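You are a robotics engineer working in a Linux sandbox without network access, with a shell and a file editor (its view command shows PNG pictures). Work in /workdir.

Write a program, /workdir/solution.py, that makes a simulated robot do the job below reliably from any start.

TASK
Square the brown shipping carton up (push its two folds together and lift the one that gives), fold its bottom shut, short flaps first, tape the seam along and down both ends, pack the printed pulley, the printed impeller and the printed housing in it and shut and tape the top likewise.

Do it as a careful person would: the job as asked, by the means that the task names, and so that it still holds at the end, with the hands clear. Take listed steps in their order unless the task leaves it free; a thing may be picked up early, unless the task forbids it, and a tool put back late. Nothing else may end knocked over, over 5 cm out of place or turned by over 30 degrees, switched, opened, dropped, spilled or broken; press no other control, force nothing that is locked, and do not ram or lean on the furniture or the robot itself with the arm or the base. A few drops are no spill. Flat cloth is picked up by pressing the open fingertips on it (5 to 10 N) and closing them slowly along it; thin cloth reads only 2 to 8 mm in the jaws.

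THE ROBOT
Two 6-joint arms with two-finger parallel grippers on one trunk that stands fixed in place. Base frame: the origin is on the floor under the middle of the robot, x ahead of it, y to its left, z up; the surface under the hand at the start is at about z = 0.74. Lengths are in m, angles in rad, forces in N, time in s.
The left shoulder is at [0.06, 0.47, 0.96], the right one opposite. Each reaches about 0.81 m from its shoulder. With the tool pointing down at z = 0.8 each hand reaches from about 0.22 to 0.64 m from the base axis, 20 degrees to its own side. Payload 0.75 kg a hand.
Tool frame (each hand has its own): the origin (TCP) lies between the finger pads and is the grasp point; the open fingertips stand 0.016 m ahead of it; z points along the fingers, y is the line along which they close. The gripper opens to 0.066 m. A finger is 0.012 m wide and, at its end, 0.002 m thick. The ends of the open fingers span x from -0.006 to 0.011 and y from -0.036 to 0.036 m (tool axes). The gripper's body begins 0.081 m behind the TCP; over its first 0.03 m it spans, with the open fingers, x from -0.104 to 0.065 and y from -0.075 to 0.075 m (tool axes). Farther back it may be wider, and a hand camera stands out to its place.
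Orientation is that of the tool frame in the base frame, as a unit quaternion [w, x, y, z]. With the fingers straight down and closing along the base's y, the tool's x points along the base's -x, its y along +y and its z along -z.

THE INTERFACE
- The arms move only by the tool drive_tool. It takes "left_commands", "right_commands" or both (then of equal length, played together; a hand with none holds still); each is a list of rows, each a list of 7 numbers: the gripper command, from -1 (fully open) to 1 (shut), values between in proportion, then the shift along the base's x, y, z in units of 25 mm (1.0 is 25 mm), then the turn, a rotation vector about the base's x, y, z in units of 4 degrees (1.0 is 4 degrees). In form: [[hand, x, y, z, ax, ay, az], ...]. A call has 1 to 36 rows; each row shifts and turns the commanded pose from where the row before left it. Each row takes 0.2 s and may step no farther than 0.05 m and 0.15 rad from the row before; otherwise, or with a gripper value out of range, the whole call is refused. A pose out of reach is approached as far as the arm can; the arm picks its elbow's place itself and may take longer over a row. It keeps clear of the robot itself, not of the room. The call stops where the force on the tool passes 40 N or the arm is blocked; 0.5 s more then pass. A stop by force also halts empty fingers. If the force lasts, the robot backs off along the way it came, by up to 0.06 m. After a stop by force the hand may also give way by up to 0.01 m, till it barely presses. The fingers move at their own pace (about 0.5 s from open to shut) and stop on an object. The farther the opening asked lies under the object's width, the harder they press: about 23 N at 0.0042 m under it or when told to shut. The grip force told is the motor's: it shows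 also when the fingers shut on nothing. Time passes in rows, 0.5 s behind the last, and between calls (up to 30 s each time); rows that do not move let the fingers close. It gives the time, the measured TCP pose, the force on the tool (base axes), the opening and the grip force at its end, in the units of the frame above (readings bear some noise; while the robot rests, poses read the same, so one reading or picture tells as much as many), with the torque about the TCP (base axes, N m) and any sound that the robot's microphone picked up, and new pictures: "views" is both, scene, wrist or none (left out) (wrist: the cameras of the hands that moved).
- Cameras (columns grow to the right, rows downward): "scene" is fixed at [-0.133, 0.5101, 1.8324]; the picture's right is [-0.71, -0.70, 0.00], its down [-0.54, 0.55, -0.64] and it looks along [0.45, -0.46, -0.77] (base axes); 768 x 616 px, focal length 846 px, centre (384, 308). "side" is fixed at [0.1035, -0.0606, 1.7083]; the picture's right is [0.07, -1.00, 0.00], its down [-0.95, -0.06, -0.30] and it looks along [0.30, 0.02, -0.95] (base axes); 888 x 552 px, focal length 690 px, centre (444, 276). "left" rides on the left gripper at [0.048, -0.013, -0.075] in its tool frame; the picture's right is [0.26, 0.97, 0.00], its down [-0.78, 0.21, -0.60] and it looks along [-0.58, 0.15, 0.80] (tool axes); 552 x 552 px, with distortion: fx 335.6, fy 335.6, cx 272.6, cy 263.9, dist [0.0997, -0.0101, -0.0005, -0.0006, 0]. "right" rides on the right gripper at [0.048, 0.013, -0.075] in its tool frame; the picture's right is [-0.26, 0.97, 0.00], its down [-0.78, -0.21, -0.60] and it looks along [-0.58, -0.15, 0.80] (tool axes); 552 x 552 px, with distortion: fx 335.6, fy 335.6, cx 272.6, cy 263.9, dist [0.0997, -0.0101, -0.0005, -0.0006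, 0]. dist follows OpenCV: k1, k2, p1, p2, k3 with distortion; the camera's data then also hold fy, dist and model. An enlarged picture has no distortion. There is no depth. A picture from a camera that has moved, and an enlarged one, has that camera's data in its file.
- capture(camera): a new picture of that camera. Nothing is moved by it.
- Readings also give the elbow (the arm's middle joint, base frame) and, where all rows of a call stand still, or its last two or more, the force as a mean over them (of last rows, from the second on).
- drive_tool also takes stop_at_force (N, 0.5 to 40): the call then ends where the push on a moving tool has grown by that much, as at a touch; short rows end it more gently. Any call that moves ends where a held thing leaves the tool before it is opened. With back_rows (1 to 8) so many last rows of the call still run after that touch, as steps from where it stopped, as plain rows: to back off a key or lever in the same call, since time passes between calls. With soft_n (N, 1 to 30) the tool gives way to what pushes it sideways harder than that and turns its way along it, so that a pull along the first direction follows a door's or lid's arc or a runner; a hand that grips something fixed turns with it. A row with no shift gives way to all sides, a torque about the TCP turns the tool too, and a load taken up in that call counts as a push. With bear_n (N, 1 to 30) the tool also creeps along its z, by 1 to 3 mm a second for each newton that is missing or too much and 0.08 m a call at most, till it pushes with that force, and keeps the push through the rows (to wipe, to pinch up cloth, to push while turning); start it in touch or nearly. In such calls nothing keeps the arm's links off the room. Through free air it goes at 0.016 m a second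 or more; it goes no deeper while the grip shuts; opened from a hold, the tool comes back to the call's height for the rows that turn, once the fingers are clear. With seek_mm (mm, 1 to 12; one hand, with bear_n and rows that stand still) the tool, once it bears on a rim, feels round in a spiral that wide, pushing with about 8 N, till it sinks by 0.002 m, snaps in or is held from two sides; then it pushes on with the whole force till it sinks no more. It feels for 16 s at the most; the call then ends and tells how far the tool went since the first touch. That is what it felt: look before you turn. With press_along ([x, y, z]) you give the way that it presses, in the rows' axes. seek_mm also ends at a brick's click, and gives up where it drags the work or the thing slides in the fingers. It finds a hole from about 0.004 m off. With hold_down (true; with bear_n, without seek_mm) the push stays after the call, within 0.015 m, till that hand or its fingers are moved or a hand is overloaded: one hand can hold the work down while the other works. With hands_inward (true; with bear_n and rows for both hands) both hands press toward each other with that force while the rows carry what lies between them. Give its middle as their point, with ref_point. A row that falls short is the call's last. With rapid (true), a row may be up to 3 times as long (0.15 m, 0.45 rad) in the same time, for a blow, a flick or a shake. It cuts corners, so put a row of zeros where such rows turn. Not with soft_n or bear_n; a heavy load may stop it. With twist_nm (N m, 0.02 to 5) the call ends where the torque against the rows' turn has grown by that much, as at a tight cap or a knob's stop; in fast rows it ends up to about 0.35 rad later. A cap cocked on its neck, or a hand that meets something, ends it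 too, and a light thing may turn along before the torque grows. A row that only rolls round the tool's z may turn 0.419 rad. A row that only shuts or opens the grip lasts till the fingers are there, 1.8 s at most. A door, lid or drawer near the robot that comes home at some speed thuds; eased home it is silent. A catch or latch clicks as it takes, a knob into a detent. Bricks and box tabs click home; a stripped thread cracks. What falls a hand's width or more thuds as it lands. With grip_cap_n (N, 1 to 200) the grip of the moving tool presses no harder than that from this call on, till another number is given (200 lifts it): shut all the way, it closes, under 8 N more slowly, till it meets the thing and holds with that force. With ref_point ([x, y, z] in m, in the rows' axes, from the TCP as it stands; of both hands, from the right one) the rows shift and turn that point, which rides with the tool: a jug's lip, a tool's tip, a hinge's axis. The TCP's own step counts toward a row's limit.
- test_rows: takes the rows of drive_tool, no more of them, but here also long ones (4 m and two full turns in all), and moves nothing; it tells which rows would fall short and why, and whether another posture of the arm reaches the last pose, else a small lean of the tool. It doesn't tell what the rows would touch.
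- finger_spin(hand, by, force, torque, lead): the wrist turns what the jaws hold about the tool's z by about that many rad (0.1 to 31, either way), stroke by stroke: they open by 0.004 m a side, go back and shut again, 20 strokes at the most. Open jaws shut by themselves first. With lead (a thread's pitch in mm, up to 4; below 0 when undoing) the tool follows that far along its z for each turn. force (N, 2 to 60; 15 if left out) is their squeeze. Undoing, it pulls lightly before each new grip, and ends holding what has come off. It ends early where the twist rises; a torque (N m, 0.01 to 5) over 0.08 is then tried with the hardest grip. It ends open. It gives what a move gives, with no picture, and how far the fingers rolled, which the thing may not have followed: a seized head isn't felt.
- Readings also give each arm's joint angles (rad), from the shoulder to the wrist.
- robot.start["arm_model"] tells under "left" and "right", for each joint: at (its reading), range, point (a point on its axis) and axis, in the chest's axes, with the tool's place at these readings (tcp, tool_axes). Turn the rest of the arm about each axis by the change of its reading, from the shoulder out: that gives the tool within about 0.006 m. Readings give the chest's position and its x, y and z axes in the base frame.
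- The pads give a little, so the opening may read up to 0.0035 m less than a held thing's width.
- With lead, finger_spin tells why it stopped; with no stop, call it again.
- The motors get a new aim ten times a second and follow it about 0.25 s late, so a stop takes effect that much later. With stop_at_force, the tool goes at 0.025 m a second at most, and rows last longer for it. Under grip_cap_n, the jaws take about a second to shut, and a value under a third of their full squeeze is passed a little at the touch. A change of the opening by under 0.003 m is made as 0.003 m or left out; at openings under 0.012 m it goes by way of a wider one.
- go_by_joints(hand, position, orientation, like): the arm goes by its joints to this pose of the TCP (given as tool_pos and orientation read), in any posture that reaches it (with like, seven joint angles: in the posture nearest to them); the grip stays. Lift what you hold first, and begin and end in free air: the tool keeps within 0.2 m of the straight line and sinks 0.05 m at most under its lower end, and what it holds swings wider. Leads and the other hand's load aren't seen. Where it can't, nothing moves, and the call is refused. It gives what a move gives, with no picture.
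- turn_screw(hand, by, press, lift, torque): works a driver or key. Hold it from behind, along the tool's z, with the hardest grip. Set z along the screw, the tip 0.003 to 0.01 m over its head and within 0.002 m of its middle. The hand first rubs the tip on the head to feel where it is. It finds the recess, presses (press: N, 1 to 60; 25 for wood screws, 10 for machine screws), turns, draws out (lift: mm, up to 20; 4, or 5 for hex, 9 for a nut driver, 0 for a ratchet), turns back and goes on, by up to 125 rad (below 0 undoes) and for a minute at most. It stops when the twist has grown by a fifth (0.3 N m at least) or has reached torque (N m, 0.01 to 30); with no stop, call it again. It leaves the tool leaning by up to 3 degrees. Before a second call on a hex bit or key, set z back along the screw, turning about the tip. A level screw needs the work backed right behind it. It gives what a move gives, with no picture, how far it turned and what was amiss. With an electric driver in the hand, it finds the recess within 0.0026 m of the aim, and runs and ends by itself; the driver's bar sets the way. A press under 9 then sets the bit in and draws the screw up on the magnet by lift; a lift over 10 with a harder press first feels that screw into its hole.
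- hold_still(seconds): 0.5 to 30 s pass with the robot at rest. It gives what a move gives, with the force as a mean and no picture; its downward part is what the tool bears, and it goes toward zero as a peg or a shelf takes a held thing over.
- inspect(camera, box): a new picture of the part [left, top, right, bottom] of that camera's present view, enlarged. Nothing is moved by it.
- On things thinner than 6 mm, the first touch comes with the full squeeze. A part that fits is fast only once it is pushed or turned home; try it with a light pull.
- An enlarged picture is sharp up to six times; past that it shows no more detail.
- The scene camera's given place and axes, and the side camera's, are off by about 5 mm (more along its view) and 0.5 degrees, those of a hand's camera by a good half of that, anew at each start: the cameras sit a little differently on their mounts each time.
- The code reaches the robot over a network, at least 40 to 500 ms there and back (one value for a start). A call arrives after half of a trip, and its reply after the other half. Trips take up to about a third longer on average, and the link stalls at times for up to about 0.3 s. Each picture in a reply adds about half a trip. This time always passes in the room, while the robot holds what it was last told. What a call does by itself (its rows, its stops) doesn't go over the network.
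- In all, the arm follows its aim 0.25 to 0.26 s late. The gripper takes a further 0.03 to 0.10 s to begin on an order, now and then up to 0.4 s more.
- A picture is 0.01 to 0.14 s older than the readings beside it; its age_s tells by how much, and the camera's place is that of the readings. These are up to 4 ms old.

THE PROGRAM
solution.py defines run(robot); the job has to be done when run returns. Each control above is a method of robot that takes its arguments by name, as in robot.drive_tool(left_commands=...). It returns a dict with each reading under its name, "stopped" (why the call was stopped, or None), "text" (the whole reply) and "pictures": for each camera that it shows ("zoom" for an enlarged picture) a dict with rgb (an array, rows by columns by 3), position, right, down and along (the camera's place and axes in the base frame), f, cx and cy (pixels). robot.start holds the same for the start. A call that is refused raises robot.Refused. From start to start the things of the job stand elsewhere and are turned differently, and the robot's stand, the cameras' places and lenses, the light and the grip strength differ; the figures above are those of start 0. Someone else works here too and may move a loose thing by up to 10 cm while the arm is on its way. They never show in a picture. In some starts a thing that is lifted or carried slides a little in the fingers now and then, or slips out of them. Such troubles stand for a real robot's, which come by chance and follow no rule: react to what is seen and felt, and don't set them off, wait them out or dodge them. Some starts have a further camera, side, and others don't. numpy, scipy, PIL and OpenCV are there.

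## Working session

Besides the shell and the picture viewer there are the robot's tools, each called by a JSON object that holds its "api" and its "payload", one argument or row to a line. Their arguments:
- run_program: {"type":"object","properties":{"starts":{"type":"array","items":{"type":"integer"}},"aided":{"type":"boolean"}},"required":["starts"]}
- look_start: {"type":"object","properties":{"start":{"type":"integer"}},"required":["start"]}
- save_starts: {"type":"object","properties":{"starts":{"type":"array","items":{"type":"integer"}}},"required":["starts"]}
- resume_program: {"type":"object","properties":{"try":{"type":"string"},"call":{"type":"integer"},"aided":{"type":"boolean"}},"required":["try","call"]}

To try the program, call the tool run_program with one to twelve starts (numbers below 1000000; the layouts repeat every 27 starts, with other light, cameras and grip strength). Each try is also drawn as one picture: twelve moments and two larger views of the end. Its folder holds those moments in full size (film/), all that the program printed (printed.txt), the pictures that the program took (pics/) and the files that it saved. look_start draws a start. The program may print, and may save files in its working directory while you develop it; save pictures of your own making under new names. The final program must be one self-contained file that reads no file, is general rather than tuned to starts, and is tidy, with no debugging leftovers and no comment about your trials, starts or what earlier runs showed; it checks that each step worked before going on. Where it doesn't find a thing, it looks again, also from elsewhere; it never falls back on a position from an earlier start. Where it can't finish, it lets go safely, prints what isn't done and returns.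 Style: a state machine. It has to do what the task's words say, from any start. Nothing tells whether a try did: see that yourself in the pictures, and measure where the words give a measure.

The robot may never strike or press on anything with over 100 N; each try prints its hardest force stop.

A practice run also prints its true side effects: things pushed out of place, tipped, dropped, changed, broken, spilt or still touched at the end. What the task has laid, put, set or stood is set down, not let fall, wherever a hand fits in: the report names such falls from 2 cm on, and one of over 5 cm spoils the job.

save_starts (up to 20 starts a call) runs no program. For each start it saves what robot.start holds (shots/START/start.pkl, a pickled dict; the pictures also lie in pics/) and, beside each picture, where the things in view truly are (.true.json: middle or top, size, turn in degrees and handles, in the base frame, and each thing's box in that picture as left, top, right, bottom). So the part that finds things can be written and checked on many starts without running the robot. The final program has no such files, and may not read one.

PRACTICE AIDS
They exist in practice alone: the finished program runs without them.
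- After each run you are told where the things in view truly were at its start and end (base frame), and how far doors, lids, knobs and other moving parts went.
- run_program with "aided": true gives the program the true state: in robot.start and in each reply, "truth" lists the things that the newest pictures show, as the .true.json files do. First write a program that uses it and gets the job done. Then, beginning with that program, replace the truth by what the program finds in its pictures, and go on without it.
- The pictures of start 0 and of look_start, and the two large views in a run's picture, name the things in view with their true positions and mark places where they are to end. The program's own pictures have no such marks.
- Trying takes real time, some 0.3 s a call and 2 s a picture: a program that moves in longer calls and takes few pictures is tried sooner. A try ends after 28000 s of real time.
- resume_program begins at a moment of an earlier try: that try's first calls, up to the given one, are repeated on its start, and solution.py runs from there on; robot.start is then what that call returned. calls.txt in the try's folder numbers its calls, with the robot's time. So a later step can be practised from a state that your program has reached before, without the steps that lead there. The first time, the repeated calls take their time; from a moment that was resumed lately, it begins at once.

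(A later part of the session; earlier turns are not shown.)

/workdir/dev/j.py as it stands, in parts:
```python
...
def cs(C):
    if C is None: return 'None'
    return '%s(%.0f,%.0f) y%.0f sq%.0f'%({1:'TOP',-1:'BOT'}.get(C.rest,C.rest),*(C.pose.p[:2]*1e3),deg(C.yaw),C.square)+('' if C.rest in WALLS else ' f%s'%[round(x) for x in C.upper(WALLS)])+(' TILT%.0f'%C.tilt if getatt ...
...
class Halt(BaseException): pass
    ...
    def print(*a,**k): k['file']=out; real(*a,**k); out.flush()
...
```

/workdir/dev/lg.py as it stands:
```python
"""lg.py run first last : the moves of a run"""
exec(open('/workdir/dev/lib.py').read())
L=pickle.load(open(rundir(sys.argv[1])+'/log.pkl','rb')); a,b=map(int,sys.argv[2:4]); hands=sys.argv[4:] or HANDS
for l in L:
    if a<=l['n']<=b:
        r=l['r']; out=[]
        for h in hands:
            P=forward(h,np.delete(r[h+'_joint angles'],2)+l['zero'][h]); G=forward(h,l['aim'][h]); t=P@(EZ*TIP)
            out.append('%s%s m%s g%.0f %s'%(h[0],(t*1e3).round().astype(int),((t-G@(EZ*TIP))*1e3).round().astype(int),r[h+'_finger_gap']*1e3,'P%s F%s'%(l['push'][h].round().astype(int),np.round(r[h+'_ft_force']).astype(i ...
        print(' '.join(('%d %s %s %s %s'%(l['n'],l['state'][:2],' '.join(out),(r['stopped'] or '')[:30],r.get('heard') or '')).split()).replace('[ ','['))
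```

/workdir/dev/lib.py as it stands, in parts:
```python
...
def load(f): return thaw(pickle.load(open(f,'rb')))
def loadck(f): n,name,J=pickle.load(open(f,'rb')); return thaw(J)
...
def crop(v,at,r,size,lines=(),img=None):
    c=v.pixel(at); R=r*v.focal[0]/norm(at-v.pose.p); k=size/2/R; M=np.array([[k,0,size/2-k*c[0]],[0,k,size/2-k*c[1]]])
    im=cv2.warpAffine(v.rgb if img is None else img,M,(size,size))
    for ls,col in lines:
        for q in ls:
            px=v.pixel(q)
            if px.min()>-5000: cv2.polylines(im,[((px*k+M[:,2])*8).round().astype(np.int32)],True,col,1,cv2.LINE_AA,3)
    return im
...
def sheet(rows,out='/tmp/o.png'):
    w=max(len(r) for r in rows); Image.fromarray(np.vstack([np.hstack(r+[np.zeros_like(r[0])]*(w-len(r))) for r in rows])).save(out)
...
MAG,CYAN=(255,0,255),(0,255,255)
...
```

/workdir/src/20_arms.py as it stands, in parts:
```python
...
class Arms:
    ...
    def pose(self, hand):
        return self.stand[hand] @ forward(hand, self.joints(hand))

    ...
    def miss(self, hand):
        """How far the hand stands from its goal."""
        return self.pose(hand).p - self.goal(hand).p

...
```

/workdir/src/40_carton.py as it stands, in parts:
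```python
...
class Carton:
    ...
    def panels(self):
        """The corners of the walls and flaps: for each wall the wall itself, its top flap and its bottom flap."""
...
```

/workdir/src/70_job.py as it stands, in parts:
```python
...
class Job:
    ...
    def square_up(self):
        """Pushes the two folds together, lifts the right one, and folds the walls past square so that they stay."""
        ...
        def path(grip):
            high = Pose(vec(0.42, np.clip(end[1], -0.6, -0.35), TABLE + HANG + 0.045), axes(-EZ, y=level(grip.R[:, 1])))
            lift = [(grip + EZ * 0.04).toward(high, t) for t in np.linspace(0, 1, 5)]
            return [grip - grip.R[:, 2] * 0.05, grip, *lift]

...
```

```bash
cd /workdir; grep -A3 "square_up" runs/078_start321/log.txt | head -20; F=1 python dev/lg.py 078_start328 110 205 | cut -c1-200
```

```text
>square_up #138 t=212
square_up: TEST halt
    find #171 front(394,-50) y93 sq40 | true None d0 
>square_up #171 t=258
    find #200 front(391,-7) y92 sq80 | true None d0 
>roll #200 t=306
    find #221 BOT(393,0) y89 sq90 f[0, 0, -2, 0] | true None d0 
111 sq l[387 141 813] m[-2 1 -3] g66 P[0 0 0] F[1 0 3] r[398 -268 820] m[-1 -2 -1] g66 P[0 0 0] F[1 -1 3]
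114 sq l[386 142 813] m[-2 2 -4] g0 P[0 0 0] F[-1 0 5] r[397 -268 818] m[-2 -2 -2] g66 P[0 0 0] F[1 0 4]
115 sq l[387 140 748] m[-1 0 0] g0 P[0 0 0] F[-6 3 5] r[397 -269 750] m[-1 -3 -2] g66 P[0 0 0] F[-5 -2 4]
116 sq l[389 140 749] m[0 0 0] g0 P[0 0 0] F[-5 3 5] r[397 -264 751] m[-2 2 -1] g66 P[0 0 0] F[-5 -1 2]
117 sq l[389 140 749] m[0 0 0] g0 P[0 0 0] F[-5 2 5] r[397 -264 752] m[-1 2 0] g66 P[0 0 0] F[-8 0 4]
118 sq l[389 140 749] m[0 0 0] g0 P[0 0 0] F[-4 3 4] r[399 -266 751] m[1 1 -1] g66 P[0 0 0] F[7 2 -6]
119 sq l[389 140 737] m[1 -1 0] g0 P[0 0 0] F[-5 3 6] r[400 -265 741] m[2 1 1] g66 P[0 0 0] F[-7 -3 6]
120 sq l[389 140 735] m[1 0 -2] g0 P[0 0 -10] F[3 -4 9] r[400 -265 741] m[2 2 1] g66 P[0 0 -10] F[-4 -1 18]
121 sq l[389 140 735] m[1 0 0] g0 P[0 0 -10] F[-1 0 14] r[400 -265 741] m[2 2 1] g66 P[0 0 -10] F[-4 -1 18]
122 sq l[390 139 737] m[2 -1 0] g0 P[0 0 0] F[2 -1 -6] r[402 -264 744] m[4 2 1] g66 P[0 0 0] F[6 1 -5]
123 sq l[391 126 737] m[2 0 0] g0 P[0 0 0] F[-6 4 5] r[400 -249 743] m[2 2 1] g66 P[0 0 0] F[-6 -2 4]
124 sq l[390 126 735] m[2 0 0] g0 P[0 0 -14] F[-2 1 18] r[398 -250 741] m[1 4 0] g66 P[0 0 -6] F[4 4 9]
125 sq l[391 127 735] m[3 1 0] g0 P[0 -9 -14] F[-3 13 14] r[397 -247 742] m[-1 8 1] g66 P[0 16 -8] F[0 -18 7]
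126 sq l[387 132 735] m[-1 3 0] g0 P[0 -9 -12] F[1 11 10] r[394 -236 776] m[-4 13 4] g66 P[0 16 -2] F[2 -14 -5]
127 sq l[383 128 734] m[-5 -1 0] g0 P[0 -9 -12] F[1 6 8] r[395 -215 827] m[-3 11 4] g66 P[0 9 -2] F[0 -6 -5]
128 sq l[383 131 735] m[0 3 1] g0 P[0 0 0] F[5 -2 -3] r[396 -214 828] m[1 1 1] g66 P[0 0 0] F[-1 -2 -6]
129 sq l[385 129 740] m[2 1 5] g13 P[0 0 0] F[-3 1 5] r[400 -218 830] m[5 -3 3] g66 P[0 0 0] F[0 -4 -3]
130 sq l[383 152 758] m[-2 3 -4] g15 P[0 0 0] F[6 -3 -7] r[397 -214 830] m[2 1 3] g66 P[0 0 0] F[-1 -2 -4]
131 sq l[388 149 913] m[1 0 1] g15 P[0 0 0] F[0 0 -6] r[398 -213 831] m[3 2 4] g66 P[0 0 0] F[0 -2 -4]
132 sq l[388 149 912] m[2 0 1] g15 P[0 0 0] F[0 0 0] r[398 -213 831] m[2 2 4] g66 P[0 0 0] F[-2 0 -5]
133 sq l[388 150 912] m[2 1 0] g15 P[0 0 0] F[-2 2 -1] r[398 -213 831] m[2 2 4] g66 P[0 0 0] F[-1 0 -5]
134 sq l[388 150 912] m[2 1 0] g15 P[0 0 0] F[-2 2 -1] r[399 -230 856] m[1 3 2] g66 P[0 0 0] F[6 2 -5]
135 sq l[388 150 912] m[2 1 0] g15 P[0 0 0] F[-1 1 0] r[399 -231 986] m[-1 2 2] g66 P[0 0 0] F[0 1 -6]
136 sq l[388 150 912] m[2 1 0] g15 P[0 0 0] F[-2 2 -1] r[399 -231 986] m[0 1 2] g66 P[0 0 0] F[-2 0 -1]
137 ch l[353 216 1048] m[1 0 1] g66 P[0 0 0] F[0 0 -4] r[185 -76 1049] m[-1 -1 0] g66 P[0 0 0] F[1 0 -5]
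142 sq l[380 162 814] m[-1 1 -3] g66 P[0 0 0] F[1 0 4] r[395 -247 818] m[-1 -2 -2] g66 P[0 0 0] F[2 2 4]
145 sq l[380 164 811] m[-2 3 -6] g0 P[0 0 0] F[-1 0 1] r[394 -247 818] m[-1 -2 -3] g66 P[0 0 0] F[1 0 4]
146 sq l[382 161 747] m[1 0 -1] g0 P[0 0 0] F[-5 2 4] r[396 -247 751] m[1 -2 -2] g66 P[0 0 0] F[-6 -2 5]
147 sq l[380 162 746] m[-1 1 -3] g0 P[0 0 0] F[6 -3 -6] r[394 -244 751] m[-2 1 -1] g66 P[0 0 0] F[-2 -1 -3]
148 sq l[378 161 748] m[-3 -1 -1] g0 P[0 0 0] F[0 1 -6] r[398 -244 752] m[3 1 0] g66 P[0 0 0] F[4 0 -6]
149 sq l[383 161 751] m[2 -1 2] g0 P[0 0 0] F[3 -2 -6] r[393 -245 751] m[-3 0 -1] g66 P[0 0 0] F[6 3 -7]
150 sq l[382 161 736] m[1 0 -1] g0 P[0 0 0] F[-6 3 5] r[396 -244 741] m[1 2 1] g66 P[0 0 0] F[-8 -4 7]
151 sq l[381 161 735] m[0 0 -2] g0 P[0 0 -10] F[2 -4 10] r[396 -243 741] m[1 2 1] g66 P[0 0 -10] F[0 0 18]
152 sq l[381 161 735] m[0 0 0] g0 P[0 0 -10] F[-4 3 16] r[396 -244 741] m[1 2 -1] g66 P[0 0 -10] F[3 3 5]
153 sq l[383 160 736] m[2 -1 0] g0 P[0 0 0] F[1 -1 -6] r[395 -242 742] m[0 3 0] g66 P[0 0 0] F[1 1 -7]
154 sq l[382 146 735] m[1 0 -1] g0 P[0 0 0] F[-6 3 4] r[398 -230 742] m[3 1 0] g66 P[0 0 0] F[-6 -2 3]
155 sq l[382 146 735] m[1 0 0] g0 P[0 0 -14] F[-1 0 17] r[397 -230 741] m[3 4 0] g66 P[0 0 -6] F[6 6 10]
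156 sq l[382 146 735] m[0 -1 0] g0 P[0 -9 -14] F[-4 14 20] r[390 -221 741] m[-5 12 0] g66 P[-1 18 -8] F[2 -16 7]
157 sq l[380 149 734] m[-1 0 0] g0 P[0 -9 -12] F[3 7 9] r[385 -209 777] m[-10 20 5] g66 P[-1 18 -2] F[-1 -12 -3]
158 sq l[374 144 735] m[-7 -5 0] g0 P[0 -9 -12] F[0 4 7] r[388 -191 824] m[-7 14 1] g66 P[0 9 -2] F[-1 -5 -6]
159 sq l[374 144 735] m[-7 -5 0] g0 P[0 -6 -12] F[3 -1 10] r[385 -98 882] m[-8 8 -3] g66 P[0 5 -3] F[-6 -6 2]
160 sq l[375 133 790] m[-7 -10 2] g0 P[0 -6 3] F[2 0 3] r[381 -90 882] m[-11 10 -3] g66 P[0 6 -3] F[0 -1 5]
161 sq l[387 126 838] m[4 7 -6] g0 P[0 -7 1] F[-2 13 -12] r[395 -102 884] m[3 -2 -1] g66 P[0 7 -1] F[2 -8 6]
162 sq l[426 106 899] m[40 45 -11] g0 P[0 -8 -1] F[0 0 3] r[416 -128 873] m[24 -28 -12] g66 P[0 8 1] F[-2 -2 -3] stopped in row 6 (left hand):
163 sq l[428 108 899] m[2 2 0] g0 P[0 0 0] F[1 1 -2] r[418 -127 877] m[2 0 3] g66 P[0 0 0] F[-1 -2 -6]
164 sq l[429 108 899] m[3 2 0] g15 P[0 0 0] F[0 1 -3] r[418 -127 877] m[2 1 4] g66 P[0 0 0] F[0 -2 -5]
165 sq l[425 136 912] m[0 0 1] g15 P[0 0 0] F[6 -2 -7] r[418 -127 877] m[2 1 4] g66 P[0 0 0] F[0 -2 -6]
166 sq l[429 138 993] m[4 2 4] g15 P[0 0 0] F[0 1 -6] r[419 -127 877] m[2 0 4] g66 P[0 0 0] F[0 -2 -5]
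167 sq l[428 138 992] m[3 2 3] g15 P[0 0 0] F[-3 1 1] r[419 -127 878] m[3 1 4] g66 P[0 0 0] F[-1 -2 -5]
168 sq l[428 138 992] m[3 2 3] g15 P[0 0 0] F[-3 1 1] r[419 -127 878] m[3 1 4] g66 P[0 0 0] F[0 -1 -5]
169 sq l[428 137 992] m[2 1 3] g15 P[0 0 0] F[-3 1 2] r[421 -149 899] m[3 4 8] g66 P[0 0 0] F[9 4 -7] thud
170 sq l[427 137 992] m[2 1 3] g15 P[0 0 0] F[-2 1 2] r[422 -149 1001] m[3 5 12] g66 P[0 0 0] F[0 0 -5]
171 sq l[427 137 992] m[2 1 3] g15 P[0 0 0] F[-2 1 2] r[419 -151 996] m[1 3 7] g66 P[0 0 0] F[1 1 3]
172 ch l[353 215 1049] m[0 0 1] g66 P[0 0 0] F[1 1 -5] r[186 -73 1050] m[0 3 1] g66 P[0 0 0] F[2 0 -4]
177 sq l[491 216 818] m[2 1 2] g66 P[0 0 0] F[-10 2 2] r[446 -186 844] m[-1 -1 -3] g66 P[0 0 0] F[2 1 3]
180 sq l[491 216 817] m[2 0 1] g0 P[0 0 0] F[-10 2 2] r[445 -186 843] m[-2 -1 -4] g66 P[0 0 0] F[1 0 3]
181 sq l[489 217 748] m[0 1 0] g0 P[0 0 0] F[-8 2 5] r[446 -188 776] m[-1 -2 -3] g66 P[0 0 0] F[2 0 4]
182 sq l[491 217 748] m[2 1 0] g0 P[0 0 0] F[-8 2 4] r[446 -184 779] m[-1 1 -1] g66 P[0 0 0] F[-1 0 -5]
183 sq l[487 217 747] m[-1 1 -1] g0 P[0 0 0] F[2 0 1] r[448 -185 780] m[1 0 0] g66 P[0 0 0] F[-1 0 -6]
184 sq l[487 216 746] m[-2 0 -2] g0 P[0 0 0] F[2 0 3] r[448 -185 780] m[1 0 0] g66 P[0 0 0] F[-1 -1 -6]
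185 sq l[492 214 740] m[4 -2 5] g0 P[0 0 0] F[-8 3 10] r[450 -183 770] m[3 2 2] g66 P[0 0 0] F[-4 -1 4]
186 sq l[491 219 733] m[3 4 -3] g0 P[0 0 -10] F[0 -2 14] r[451 -183 770] m[4 2 2] g66 P[0 0 0] F[-4 -2 3]
187 sq l[492 220 733] m[4 4 0] g0 P[0 0 -10] F[-8 3 20] r[451 -183 770] m[5 3 3] g66 P[0 0 0] F[-3 -2 3]
188 sq l[493 215 737] m[5 0 2] g0 P[0 0 0] F[4 -1 -5] r[449 -183 769] m[2 2 0] g66 P[0 0 0] F[2 0 -3]
189 sq l[491 202 737] m[4 1 2] g0 P[0 0 0] F[-6 4 5] r[452 -169 771] m[4 1 2] g66 P[0 0 0] F[-8 -4 2]
190 sq l[490 204 733] m[3 4 -1] g0 P[0 0 -14] F[-3 1 19] r[448 -172 767] m[0 1 -1] g66 P[0 0 0] F[2 2 2]
191 sq l[486 200 733] m[-2 -4 -1] g0 P[-1 -9 -12] F[3 8 10] r[440 -126 826] m[-11 23 4] g66 P[1 9 -2] F[0 -1 -6]
192 sq l[488 198 735] m[2 -2 2] g0 P[0 0 0] F[-4 0 0] r[442 -124 828] m[2 2 2] g66 P[0 0 0] F[-7 -4 2]
193 sq l[490 195 739] m[4 -5 6] g15 P[0 0 0] F[-3 -1 1] r[442 -124 828] m[2 2 2] g66 P[0 0 0] F[-7 -4 2]
194 sq l[489 213 755] m[-3 -2 -5] g15 P[0 0 0] F[7 -3 -7] r[442 -124 828] m[2 2 2] g66 P[0 0 0] F[-6 -4 3]
195 sq l[496 214 910] m[2 -1 0] g15 P[0 0 0] F[0 0 -5] r[442 -123 828] m[2 3 2] g66 P[0 0 0] F[-6 -2 3]
196 sq l[496 214 908] m[2 0 -2] g15 P[0 0 0] F[8 -2 -1] r[442 -123 828] m[2 3 2] g66 P[0 0 0] F[-4 -3 2]
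197 sq l[496 214 908] m[2 0 -2] g15 P[0 0 0] F[7 -3 -1] r[442 -123 828] m[2 3 2] g66 P[0 0 0] F[-4 -3 3]
198 sq l[496 214 908] m[2 0 -2] g15 P[0 0 0] F[8 -1 -2] r[440 -141 849] m[-1 2 -1] g66 P[0 0 0] F[8 5 -5]
199 sq l[496 214 909] m[2 0 -2] g15 P[0 0 0] F[5 -3 0] r[443 -141 986] m[1 2 2] g66 P[0 0 0] F[0 0 -6]
200 sq l[496 214 909] m[2 -1 -2] g15 P[0 0 0] F[6 -2 -1] r[442 -141 985] m[1 1 1] g66 P[0 0 0] F[6 4 2]
201 ch l[351 217 1046] m[-1 1 -1] g66 P[0 0 0] F[7 -4 3] r[185 -74 1052] m[-1 1 3] g66 P[0 0 0] F[1 2 -4]
```

```bash
cd /workdir; export OMP_NUM_THREADS=1; cat > /tmp/a.py <<'E'
exec(open('/workdir/dev/lib.py').read())
rows=[]
for n in (141,176,205):
    d=load('runs/078_start328/cfind_%03d.pkl'%n); C=d['result'] or d['args'][0][0]; print(n,cs(C),[cs(g) for g in d['args'][0]])
    rows.append([crop(v,C.pose.p,.27,400,[(C.panels(),MAG)]) for v in d['views'][:4]])
sheet(rows)
E
python /tmp/a.py; cat src/40_carton.py
```

```text
141 front(390,-39) y92 sq10 ['front(395,-61) y91 sq3']
176 front(470,17) y84 sq12 ['front(388,35) y92 sq85', 'front(390,-39) y92 sq10']
205 front(468,2) y84 sq14 ['front(470,17) y84 sq12']
# ------------------------------------------------------------------ carton

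LONG, WIDE, FLAP, CARD, TAPE = 0.22, 0.15, 0.075, 0.0035, 0.048
WALLS = ("front", "left", "back", "right")
SHORT_WALLS, LONG_WALLS = ("left", "right"), ("front", "back")
CREASE = {"front": 0.0513, "back": 0.0513, "left": 0.0475, "right": 0.0475}  # from a wall's middle to its flaps
TOP, BOTTOM = 1, -1
LEVEL_ANGLE = 78  # short flaps that rest beyond this are folded for good
SHUT_ANGLE = 63  # long flaps that are let go spring back farther than this


class Carton:
    """The carton's place and shape. Its x runs to the left wall, y to the back wall and z to the top flaps.

    It rests with one end up (TOP or BOTTOM), or lies with a wall down. The angle between the front and the left
    wall is its square; a flap's angle is 0 in line with its wall and 90 when shut. Both are in degrees.
    """

    def __init__(self, rest, place, yaw, square=90.0, flaps=None, taped=()):
        self.rest, self.yaw, self.square, self.taped = rest, yaw, square, taped
        self.flaps = {key: 90.0 if key[1] in taped else (flaps or {}).get(key, 0.0)
                      for key in itertools.product(WALLS, (TOP, BOTTOM))}
        if rest in WALLS:
            middle, along, out, _ = self.wall(rest)
            R, height = np.array([along, np.cross(-out, along), -out]), middle @ out + CARD / 2
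        else:
            R = np.diag([1.0, rest, rest])
            height = max(CREASE[wall] + max(FLAP * math.cos(rad(self.flaps[wall, -rest])), CARD / 2) for wall in WALLS)
        self.pose = Pose(vec(place[0], place[1], TABLE + height), turn(EZ * yaw) @ R)

    def but(self, **changes):
        """A copy with some things changed."""
        flaps = {**self.flaps, **changes.pop("flaps", {})}
        kept = {"rest": self.rest, "place": self.pose.p, "yaw": self.yaw, "square": self.square, "taped": self.taped}
        return Carton(**{**kept, **changes}, flaps=flaps)

    def moved(self, motion):
        """The carton as it comes to rest after this motion."""
        pose = motion @ self.pose
        downs = {**{wall: self.wall(wall)[2] for wall in WALLS}, TOP: -EZ, BOTTOM: EZ}
        rest = min(downs, key=lambda key: pose.R[2] @ downs[key])
        along = pose.R @ (self.wall(rest)[1] if rest in WALLS else EX)
        return self.but(rest=rest, place=pose.p, yaw=bearing(along))

    def wall(self, name):
        """A wall's middle, its level direction and its outward normal in the carton's axes, and its length."""
        slant = vec(-math.cos(rad(self.square)), math.sin(rad(self.square)), 0)
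        sign = 1 if name in ("front", "left") else -1
        if name in LONG_WALLS:
            middle, along, length = -sign * slant * WIDE / 2, sign * EX, LONG
        else:
            middle, along, length = sign * EX * LONG / 2, sign * slant, WIDE
        out = vec(along[1], -along[0], 0)
        return middle + out * CARD / 2, along, out, length

    def hinge(self, name):
        """The middle of the crease of a wall's upper flap, and the wall's outward normal."""
        middle, _, out, _ = self.wall(name)
        return self.pose @ (middle + EZ * self.rest * CREASE[name]), self.pose.R @ out

    def seam(self):
        """The axes in the middle of the upper end when it is shut, with x along the seam, away from the robot."""
        return placed(*self.pose.p[:2], wrap(self.yaw, math.pi), self.pose.p[2] + CREASE["front"] + CARD / 2)

    def facing(self, walls):
        """Which of two opposite walls faces which hand."""
        return dict(zip(HANDS, sorted(walls, key=lambda wall: -self.pose.R[1] @ self.wall(wall)[2])))

    def upper(self, walls):
        """The angles of these walls' upper flaps."""
        return [self.flaps[wall, self.rest] for wall in walls]

    def panels(self):
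        """The corners of the walls and flaps: for each wall the wall itself, its top flap and its bottom flap."""
        quads = []
        for name in WALLS:
            middle, along, out, length = self.wall(name)
            side, rise = along * (length + CARD) / 2, EZ * CREASE[name]
            quads.append([middle - side - rise, middle + side - rise, middle + side + rise, middle - side + rise])
            for end in (TOP, BOTTOM):
                angle, root, side = rad(self.flaps[name, end]), middle + rise * end, along * (length / 2 - 0.003)
                reach = (EZ * end * math.cos(angle) - out * math.sin(angle)) * FLAP
                quads.append([root - side, root + side, root + side + reach, root - side + reach])
        return self.pose @ np.array(quads)

    def edges(self):
        """The lines that show on the carton and its tape, as pairs of points, and how clearly each does."""
        quads, weights = self.panels(), np.ones((len(WALLS), 3, 4))
        weights[:, 0] = 0, 1, 0, 0
        weights[:, 1:, 0] = [[min(abs(self.flaps[wall, end]) / 40, 1) for end in (TOP, BOTTOM)] for wall in WALLS]
        weights[:, 1:, 2] = [end not in self.taped for end in (TOP, BOTTOM)]
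        lines, weights = list(np.stack([quads, np.roll(quads, -1, 1)], 2).reshape(-1, 2, 3)), list(weights.ravel())
        x, z = LONG / 2 + 2 * CARD, CREASE["front"] + CARD
        for end, y in itertools.product(self.taped, (-TAPE / 2, TAPE / 2)):
            run = self.pose @ np.array([[-x, y, 0], [-x, y, z * end], [x, y, z * end], [x, y, 0]])
            lines += list(zip(run, run[1:]))
            weights += [1, 1.5, 1]
        return np.array(lines), np.array(weights)

    def apart(self, other):
        """The farthest that a corner of the walls lies from its like."""
        return float(np.linalg.norm(self.panels()[::3] - other.panels()[::3], axis=-1).max())
```

View /tmp/o.png

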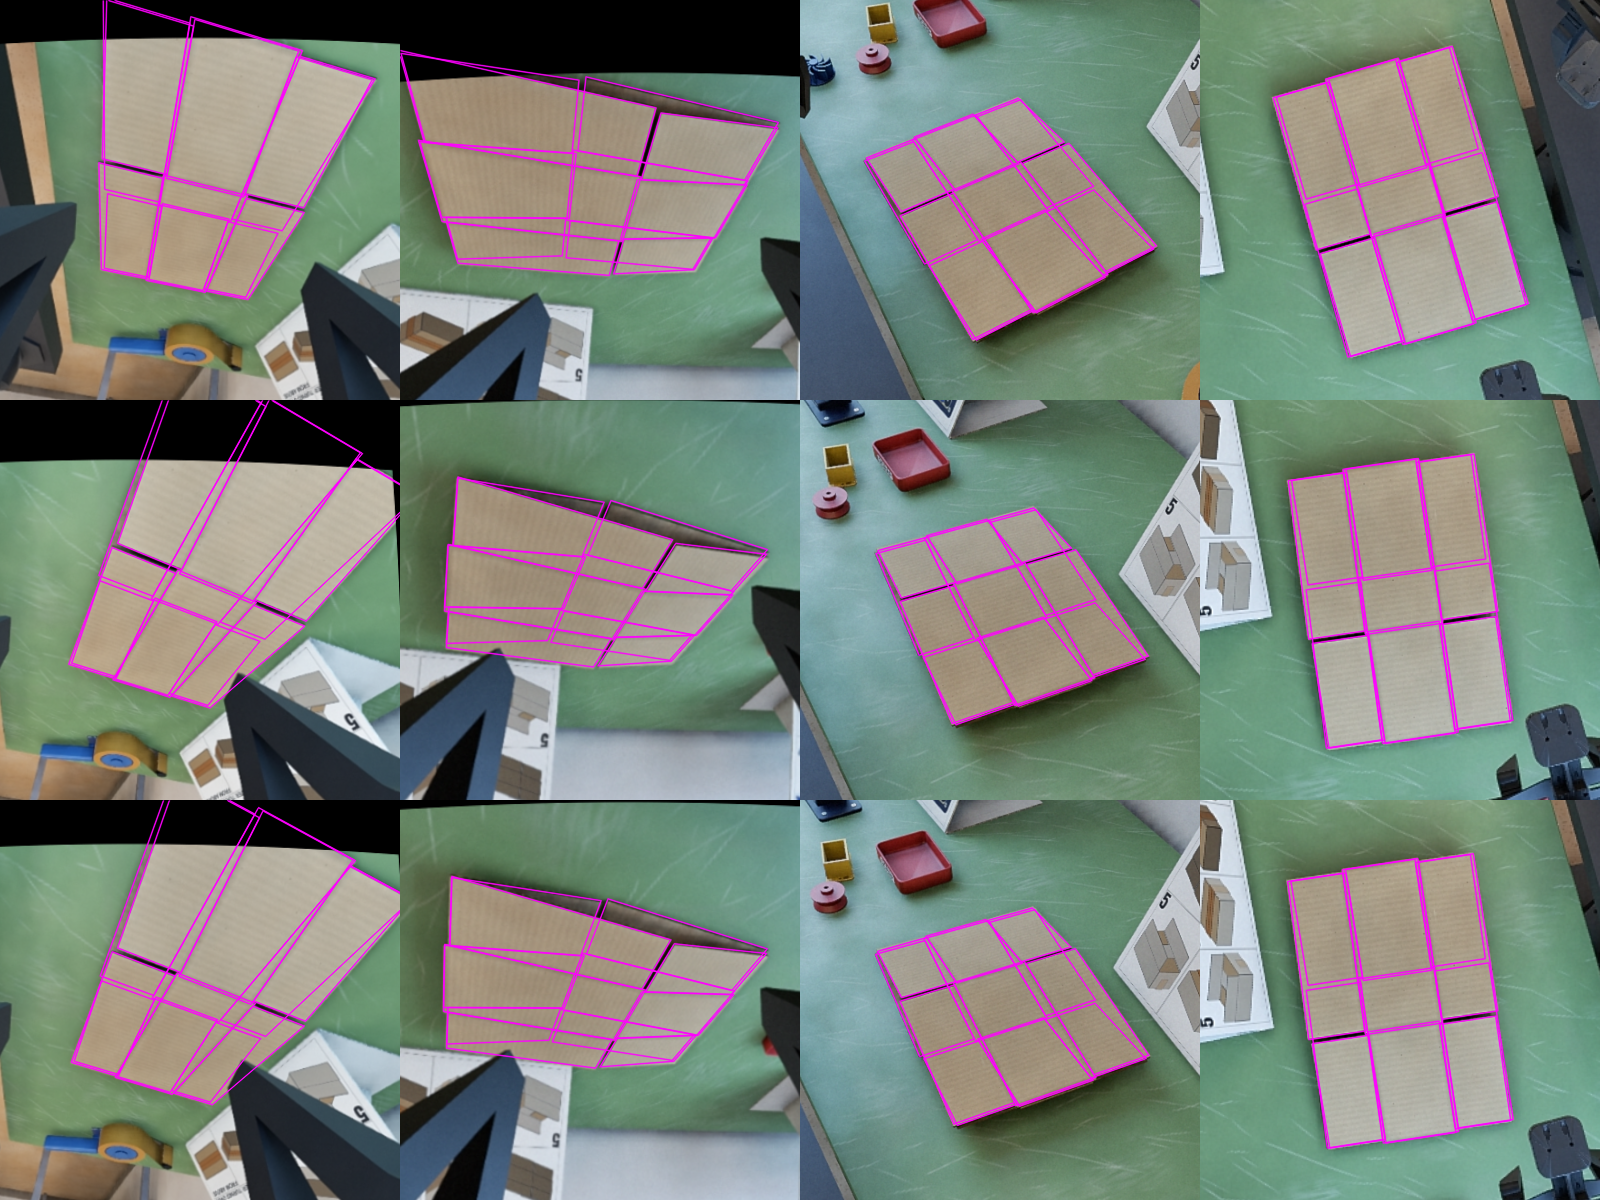

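```bash
cd /workdir; cat src/20_arms.py; grep -h "^square_up:" runs/0[5-7]*/log.txt | sort | uniq -c; grep -l "^square_up:" runs/0[5-7]*/log.txt; cat dev/ed.py; cat dev/mk.sh
```

```text
# -------------------------------------------------------------------- arms

OPEN, SHUT = -1.0, 1.0
ROW_SHIFT, ROW_TURN, ROWS = 0.045, 0.14, 36
DRAG = np.radians([0.2, 0.65, 0.6, 0.2, 0.25, 0.3])  # how far friction keeps each joint behind its command
STIFFNESS = vec(70, 280, 260, 22, 65, 13)  # of the joints, N m a rad
ARCHES = [vec(out, up, 0, 0, 0, 0) for out, up in  # of the waist and the shoulder
          ((0, 0), (0, 0.12), (0.12, 0), (0.1, 0.12), (0, 0.25), (0.25, 0), (0.2, 0.25), (0, 0.4), (0.3, 0.4))]
SAG = 9.0  # the arm hangs under its command as if this force pulled at the wrist


def opening(width):
    """The gripper command for this gap between the fingers."""
    return 1 - 2 * min(width / 0.066, 1)


def torques(hand, q, push, contact, weight, centre):
    """The joint torques that hold up the arm and a weight and make the contact point push with this force."""
    def work(q):
        tool, _, wrist = links(hand, q)
        return (tool @ contact) @ push + (tool @ centre)[2] * weight + tool.p[2] + SAG * wrist[2]

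    here = work(q)
    return vec(*((work(q + step) - here) / 1e-5 for step in np.eye(6) * 1e-5))


class Arms:
    """Moves the hands to true poses, making up for the errors, the give and the friction of the joints."""

    def __init__(self, robot, crowding):
        self.robot, self.reading, self.crowding = robot, robot.start, crowding
        self.zero, self.stand = {hand: np.zeros(6) for hand in HANDS}, {hand: STILL for hand in HANDS}
        self.grip = {hand: OPEN if self.gap(hand) > 0.06 else SHUT for hand in HANDS}
        self.sent, self.aim, self.lead, self.trim, self.push = {}, {}, {}, {}, {}
        self.contact, self.load = {}, {}
        for hand in HANDS:
            self.unload(hand)
            self.restart(hand)

    def unload(self, hand):
        """The hand bears no weight, and touches with its fingertips."""
        self.load[hand], self.contact[hand] = (0.0, np.zeros(3)), EZ * TIP

    def restart(self, hand):
        """The robot's command has fallen back to about where the hand is."""
        self.sent[hand], self.aim[hand] = self.told_pose(hand), self.joints(hand)
        self.lead[hand], self.trim[hand], self.push[hand] = np.zeros(6), np.zeros(6), np.zeros(3)

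    def give(self, hand):
        return torques(hand, self.aim[hand], self.push[hand], self.contact[hand], *self.load[hand]) / STIFFNESS

    def command(self, hand):
        """The pose to ask for, so that the joints get to their aim and the hand pushes as it should."""
        return forward(hand, self.aim[hand] - self.zero[hand] + self.lead[hand] + self.trim[hand] + self.give(hand))

    def advance(self, hand, q, push):
        """Takes a new aim and push. Friction works against the way in which either changes."""
        step, give = q - self.aim[hand], self.give(hand)
        self.aim[hand], self.push[hand] = q, push
        self.lead[hand] = np.clip(self.lead[hand] + 4 * step + self.give(hand) - give, -DRAG, DRAG)
        self.trim[hand] = self.trim[hand] * math.exp(-norm(step) / 0.7)

    def anchor(self, hand, q):
        """Goes to these joint angles by an absolute command, so that later steps count from a known pose."""
        self.restart(hand)
        self.aim[hand] = q
        pose = self.command(hand)
        x, y, z, w = Rotation.from_matrix(pose.R).as_quat().tolist()
        self.reading = self.robot.go_by_joints(hand=hand, position=pose.p.tolist(), orientation=[w, x, y, z],
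                                               like=np.insert(q - self.zero[hand], 2, 0).tolist())
        self.sent[hand] = pose
        self.check([hand])

    def check(self, hands):
        fault = self.reading["stopped"] or next((key for key in self.reading if "out of reach" in key), None)
        if fault:
            for hand in hands:
                self.restart(hand)
            raise Trouble(fault)

    def heard(self, sound):
        return sound in str(self.reading.get("heard"))

    def set_errors(self, hand, zero, stand):
        self.aim[hand] = self.aim[hand] + zero - self.zero[hand]
        self.zero[hand], self.stand[hand] = zero, stand

    def told_pose(self, hand):
        w, x, y, z = self.reading[hand + "_orientation"]
        return Pose(self.reading[hand + "_tool_pos"], Rotation.from_quat([x, y, z, w]).as_matrix())

    def told_joints(self, hand):
        return np.delete(np.array(self.reading[hand + "_joint angles"], float), 2)

    def joints(self, hand):
        return self.told_joints(hand) + self.zero[hand]

    def pose(self, hand):
        return self.stand[hand] @ forward(hand, self.joints(hand))

    def goal(self, hand):
        return self.stand[hand] @ forward(hand, self.aim[hand])

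    def miss(self, hand):
        """How far the hand stands from its goal."""
        return self.pose(hand).p - self.goal(hand).p

    def gap(self, hand):
        return self.reading[hand + "_finger_gap"]

    def limits(self, hand):
        """The joints' lowest and highest angles, such that the true angles and the told ones are both in range."""
        return JOINT_RANGE[:, 0] + np.maximum(self.zero[hand], 0), JOINT_RANGE[:, 1] + np.minimum(self.zero[hand], 0)

    def posture(self, hand, pose):
        """The joint angles for a pose, or None if it is out of reach."""
        q, (low, high) = inverse(hand, self.stand[hand].inverse() @ pose), self.limits(hand)
        return q if q is not None and (q > low).all() and (q < high).all() else None

    def solve(self, hand, pose):
        q = self.posture(hand, pose)
        if q is None:
            raise Trouble("the %s hand cannot reach %s" % (hand, np.round(pose.p, 3)))
        return q

    def ease(self, hand, path):
        """How far, in rad, the arm stays from its limits, from full stretch and from a straight wrist along a path."""
        track = [self.posture(hand, pose) for pose in path]
        if any(q is None for q in track) or np.abs(np.diff(track, axis=0)).max(initial=0) > 1.2:
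            return -1.0
        q, (low, high) = np.array(track), self.limits(hand)
        return min((q - low).min(), (high - q).min(), q[:, 4].min() - 0.25, q[:, 2].min() / 2 - 0.25)

    def above(self, hand, pose, height):
        """The pose raised by so much, or by as much of it as the arm reaches with ease."""
        raised = (pose + EZ * rise for rise in np.linspace(height, 0, 9))
        return next((high for high in raised if self.ease(hand, [high]) > 0), pose)

    def play(self, tracks, push=None, rest=0, **options):
        """Plays lists of joint angles, one a row, while the pushes change to those given."""
        moving = max(len(track) for track in tracks.values())
        ramps = {hand: (push or {}).get(hand, self.push[hand]) for hand in tracks}
        ramps = {hand: ramp if np.ndim(ramp) == 2 else np.linspace(self.push[hand], ramp, moving + 1)[1:]
                 for hand, ramp in ramps.items()}
        for first in range(0, moving + rest, ROWS):
            commands = {}
            for hand, track in tracks.items():
                rows = commands[hand + "_commands"] = []
                for i in range(first, min(moving + rest, first + ROWS)):
                    self.advance(hand, track[min(i, len(track) - 1)], ramps[hand][min(i, moving - 1)])
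                    was, now = self.sent[hand], self.command(hand)
                    shift, angle = was.apart(now)
                    self.sent[hand] = now = was.toward(now, 1 / max(1, shift / 0.0495, angle / 0.149))
                    rows.append([self.grip[hand], *((now.p - was.p) / 0.025).tolist(),
                                 *(turn_of(now.R @ was.R.T) / rad(4)).tolist()])
            self.reading = self.robot.drive_tool(**commands, **options)
            self.check(tracks)

    def follow(self, paths, step=ROW_SHIFT, twist=ROW_TURN, pushes=None, **options):
        """The hands pass through their lists of poses together, on straight lines, with a push for each pose."""
        last = {hand: self.goal(hand) for hand in paths}
        tracks, ramps = {hand: [] for hand in paths}, {hand: [self.push[hand]] for hand in pushes or ()}
        for i in range(max(len(path) for path in paths.values())):
            goals = {hand: path[min(i, len(path) - 1)] for hand, path in paths.items()}
            spans = [last[hand].apart(goals[hand]) for hand in paths]
            count = max(1, *(math.ceil(max(shift / step, angle / twist)) for shift, angle in spans))
            for count in (count, 2 * count, 3 * count):  # near a straight wrist the joints need more time
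                legs = {hand: [self.solve(hand, last[hand].toward(goals[hand], k / count)) for k in range(count + 1)]
                        for hand in paths}
                if np.abs(np.diff(list(legs.values()), axis=1)).max() < 0.3:
                    break
            for hand in paths:
                tracks[hand] += legs[hand][1:]
            for hand, ramp in ramps.items():
                ramp += list(np.linspace(ramp[-1], pushes[hand][i], count + 1)[1:])
            last = goals
        if pushes:
            options["push"] = {hand: ramp[1:] for hand, ramp in ramps.items()}
        self.play(tracks, **options)

    def move(self, goals, **options):
        self.follow({hand: [goal] for hand, goal in goals.items()}, **options)

    def shift(self, shifts, **options):
        self.move({hand: self.goal(hand) + shift for hand, shift in shifts.items()}, **options)

    def route(self, hand, goal, beside):
        """A way by the joints while the other hand takes the way beside it; it arches to keep clear of things."""
        start, end = self.aim[hand], self.solve(hand, goal) if isinstance(goal, Pose) else goal
        crowding, ts, options = self.crowding(hand), np.linspace(0, 1, len(beside))[:, None], []
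        others = [forward(OTHER[hand], q) for q in beside[1:-1]]
        for arch in ARCHES:
            way = np.clip(start + ts * (end - start) - np.sin(ts * math.pi) * arch, *self.limits(hand))
            cost = sum(crowding(forward(hand, q), other) for q, other in zip(way[1:-1], others))
            options.append((cost + 0.01 * norm(arch), way))
            if cost < 0.001 or norm(end - start) < 0.05:
                break
        return min(options, key=lambda option: option[0])[1]

    def swing(self, goals, **options):
        """The hands go to poses, or to joint angles, by their joints."""
        ways, effort = {hand: np.tile(self.aim[hand], (21, 1)) for hand in HANDS}, np.full(20, 1e-6)
        for hand in list(goals) * len(goals):
            ways[hand] = self.route(hand, goals[hand], ways[OTHER[hand]])
        for hand in goals:
            poses = [forward(hand, q) for q in ways[hand]]
            spans = np.array([a.apart(b) for a, b in zip(poses, poses[1:])]) / (ROW_SHIFT, ROW_TURN)
            effort = np.column_stack([effort, spans, np.abs(np.diff(ways[hand], axis=0)) / 0.2]).max(1)
        spent = np.cumsum([0, *effort])
        marks = np.linspace(0, spent[-1], math.ceil(spent[-1]) + 1)[1:]
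        tracks = {hand: np.transpose([np.interp(marks, spent, angles) for angles in ways[hand].T]) for hand in goals}
        self.play(tracks, **options)

    def descend(self, goals, height, **options):
        """The hands swing to places above their goals and come straight down."""
        self.swing({hand: self.above(hand, goal, height) for hand, goal in goals.items()})
        self.move(goals, **options)

    def rise(self, hands, height, **options):
        self.move({hand: self.above(hand, self.goal(hand), height) for hand in hands}, **options)

    def press(self, push, rows=4, **options):
        """The hands keep their aims and change how they push."""
        self.play({hand: [self.aim[hand]] * rows for hand in push}, push=push, **options)

    def bear_down(self, forces, rounds=6):
        """The hands go down until they bear on something with these forces. Gives how far above their aims that is."""
        before = {hand: self.goal(hand).p[2] for hand in forces}
        self.press({hand: self.push[hand] * (1, 1, 0) - EZ * force for hand, force in forces.items()})
        for _ in range(rounds):
            shifts = {hand: EZ * self.miss(hand)[2] for hand in forces if abs(self.miss(hand)[2]) > 0.001}
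            if not shifts:
                break
            self.shift(shifts)
        return {hand: EZ * (self.pose(hand).p[2] - before[hand]) for hand in forces}

    def set_grip(self, grips, **options):
        self.grip.update(grips)
        self.play({hand: [self.aim[hand]] * 2 for hand in grips}, **options)

    def settle(self, hands, within=0.0015, tries=3):
        """Corrects what is left of the joints' errors, in free air; what that takes against friction is not kept."""
        kept = {hand: self.trim[hand] + self.aim[hand] - self.joints(hand) for hand in hands}
        for _ in range(tries):
            off = [hand for hand in hands if norm(self.miss(hand)) > within]
            if not off:
                break
            for hand in off:
                error = self.aim[hand] - self.joints(hand)
                error[np.abs(error) < rad(0.1)] = 0
                self.trim[hand] = self.trim[hand] + error
                self.lead[hand] = np.where(error * self.lead[hand] < 0, 0.5 * DRAG * np.sign(error), self.lead[hand])
            self.play({hand: [self.aim[hand]] for hand in off})
        self.trim.update(kept)


      2 square_up: TEST halt
      1 square_up: stopped in row 2 (right hand): the force on the tool passed its limit at 40 N (the readings are from after the stop); the commanded pose is now the measured one
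      1 square_up: stopped in row 4 (right hand): the force on the tool passed its limit at 40 N (the readings are from after the stop); the commanded pose is now the measured one
      1 square_up: stopped in row 6 (left hand): the arm was blocked (hand on something outside); the commanded pose is now the measured one
      2 square_up: the carton has been moved
      8 square_up: the right fold did not come up
runs/050_start117/log.txt
runs/075_start280/log.txt
runs/078_start320/log.txt
runs/078_start321/log.txt
runs/078_start328/log.txt
G,A,K,C,S,R,J=['/workdir/src/%s.py'%x for x in('10_geo','20_arms','30_cams','40_carton','50_sight','60_ground','70_job')]
def sub(f,a,b,n=1):
    s=open(f).read(); assert s.count(a)>=1,('missing',f,a); assert n==0 or s.count(a)==n,(f,a,s.count(a)); open(f,'w').write(s.replace(a,b))
def span(f,a,b,new):
    s=open(f).read(); i=s.index(a); j=s.index(b,i) if b else len(s); open(f,'w').write(s[:i]+new+s[j:])
#!/bin/bash
# usage: dev/mk.sh [-r checkpoint.pkl] files...
cd /workdir; R=""
if [ "$1" = "-r" ]; then R=$2; shift 2; fi
cat "$@" > solution.py
if [ -n "$R" ]; then python - "$R" >> solution.py <<'P'
import sys,zlib,base64
print("\nRESUME=%r"%base64.b64encode(zlib.compress(open(sys.argv[1],'rb').read())).decode())
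P
fi
python -m py_compile solution.py
```

```bash
cd /workdir; grep -n "def leaning" -A8 src/*.py | cut -c1-150; grep -n "def slanted" -A5 src/*.py| cut -c1-150; grep -n "def tip_at" -A6 src/*.py| cut -c1-150
```

```text
src/10_geo.py:166:def leaning(toward, dip):
src/10_geo.py-167-    """Tool axes that point along a level vector and dip, with the jaws level and the camera on the underside."""
src/10_geo.py-168-    return axes(slanted(toward, dip), y=np.cross(EZ, toward))
src/10_geo.py-169-
src/10_geo.py-170-
src/10_geo.py-171-def block(us, vs, zs):
src/10_geo.py-172-    return np.array([[u, v, z] for u in us for v in vs for z in zs])
src/10_geo.py-173-
src/10_geo.py-174-
src/10_geo.py:71:def slanted(toward, dip):
src/10_geo.py-72-    """The direction that points along a level vector and dips by so many degrees."""
src/10_geo.py-73-    return unit(toward) * math.cos(rad(dip)) - EZ * math.sin(rad(dip))
src/10_geo.py-74-
src/10_geo.py-75-
src/10_geo.py-76-class Pose:
src/10_geo.py:161:def tip_at(point, R, corner=(0, 0, 0)):
src/10_geo.py-162-    """The pose with these axes that has the fingertip, or a corner so far beside it, at the point."""
src/10_geo.py-163-    return Pose(point - R @ (EZ * TIP + corner), R)
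src/10_geo.py-164-
src/10_geo.py-165-
src/10_geo.py-166-def leaning(toward, dip):
src/10_geo.py-167-    """Tool axes that point along a level vector and dip, with the jaws level and the camera on the underside."""
```

```bash
cd /workdir; grep -B3 -A3 "^square_up:" runs/075_start280/log.txt | cut -c1-150; cat > /tmp/sq.py <<'E'
exec(open('/workdir/dev/lib.py').read())
import re
for d in sorted(glob.glob('/workdir/runs/0[67]*')):
    if not os.path.exists(d+'/log.pkl') or d<'/workdir/runs/066': continue
    L=[l for l in pickle.load(open(d+'/log.pkl','rb')) if l['state']=='square_up']
    cks=sorted(glob.glob(d+'/ck_*square_up.pkl'))
    if not L or not cks: continue
    A=loadck(cks[0]).arms; o=[]
    for l in L:
        if l['push']['right'][1]>3 and l['aim'] and 'left_joint angles' in l['r']:
            A.reading=l['r']; A.aim=l['aim']; m=(A.miss('right')-A.miss('left'))*1e3; o.append('%d,%d'%(m[1],m[2]))
    print(d[14:],' '.join(o[:16]))
E
python /tmp/sq.py
```

```text
    find #155 front(396,-104) y92 sq2 | true None d0 
>square_up #155 t=198
TEST carton belief [-0.024  0.035  0.   ]
square_up: the carton has been moved
    find #171 front(396,-104) y91 sq2 | true None d0 
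>square_up #171 t=217
    find #200 front(396,-45) y91 sq78 | true None d0 Traceback (most recent call last):
  File "/tmp/sq.py", line 11, in <module>
    A.reading=l['r']; A.aim=l['aim']; m=(A.miss('right')-A.miss('left'))*1e3; o.append('%d,%d'%(m[1],m[2]))
                                         ~~~~~~^^^^^^^^^
  File "<string>", line 106, in miss
  File "<string>", line 99, in pose
AttributeError: 'Arms' object has no attribute 'stand'
```

```bash
cd /workdir; sed -i "s#d<'/workdir/runs/066'#d<'/workdir/runs/072'#" /tmp/sq.py; python /tmp/sq.py; grep -c "did not come up" runs/0[5-7]*/log.txt | grep -v ":0"
```

```text
074_start242 6,0 10,1 10,3 11,1 20,1 21,0 0,8 16,3
074_start243 5,0 9,3 11,3 10,2 19,0 21,0 0,9 14,3
074_start245 6,0 9,1 11,4 10,2 17,0 18,0 0,8 13,3
074_start250 5,1 9,3 10,4 8,3 14,1 17,0 1,8 13,3
074_start259 5,0 8,1 10,2 9,2 14,3 17,1 0,6 14,2
074_start263 5,0 9,1 10,3 11,3 17,1 19,1 0,12 15,4
075_start271 5,0 10,3 11,2 9,2 18,0 21,1 0,5 15,3
075_start274 5,0 8,3 11,5 9,3 17,0 19,0 0,5 13,3
075_start277 8,0 11,3 11,4 9,1 16,0 17,-1 2,6 10,3
075_start280 8,0 11,3 12,2 9,2 14,3 18,0 3,6 13,3
075_start283 5,0 9,3 10,3 9,3 14,1 19,0 0,6 13,2
075_start292 6,0 9,4 11,5 7,4 15,4 18,0 1,5 14,4
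076_start300 8,0 10,2 10,4 9,3 12,2 17,0 3,6 12,4
076_start302 5,0 8,2 10,3 8,4 16,2 19,1 0,6 14,1
076_start303 5,0 10,5 11,3 10,2 18,1 19,0 0,7 14,2
076_start305 5,1 10,3 11,3 9,2 16,3 19,0 0,8 13,1
076_start306 6,1 10,3 10,2 8,2 16,-1 17,0 2,6 12,2
076_start308 6,0 10,2 11,3 12,3 16,4 19,1 1,8 16,3
077_start309 5,0 9,3 11,4 8,3 17,3 20,2 0,8 14,1
077_start311 3,0 7,2 8,2 8,1 16,0 16,0 -1,7 12,3
077_start312 6,0 10,3 11,4 8,3 14,1 17,1 0,8 13,2
077_start314 5,0 7,0 9,2 7,2 15,0 15,0 0,7 14,1
077_start315 7,0 11,2 11,2 7,3 16,1 18,0 2,3 12,0
077_start316 9,0 12,3 13,4 10,2 17,1 18,2 3,5 13,2
078_start318 6,0 10,3 10,2 8,1 15,-1 18,0 1,2 15,3
078_start320 
078_start321 7,1 10,4 11,4 9,3 17,4 8,0 11,2 18,0 20,0 0,3 13,4
078_start322 8,0 12,5 14,4 10,3 16,3 19,3 3,8 15,2
078_start328 6,0 9,3 11,4 12,0 19,4 18,0 12,-2 20,-4 -9,4 -72,0 26,4 20,3 11,-1 33,-9 36,-3 44,6
078_start337 7,0 10,4 12,4 10,4 18,3 21,1 1,5 14,3
runs/050_start117/log.txt:4
runs/078_start328/log.txt:4
```

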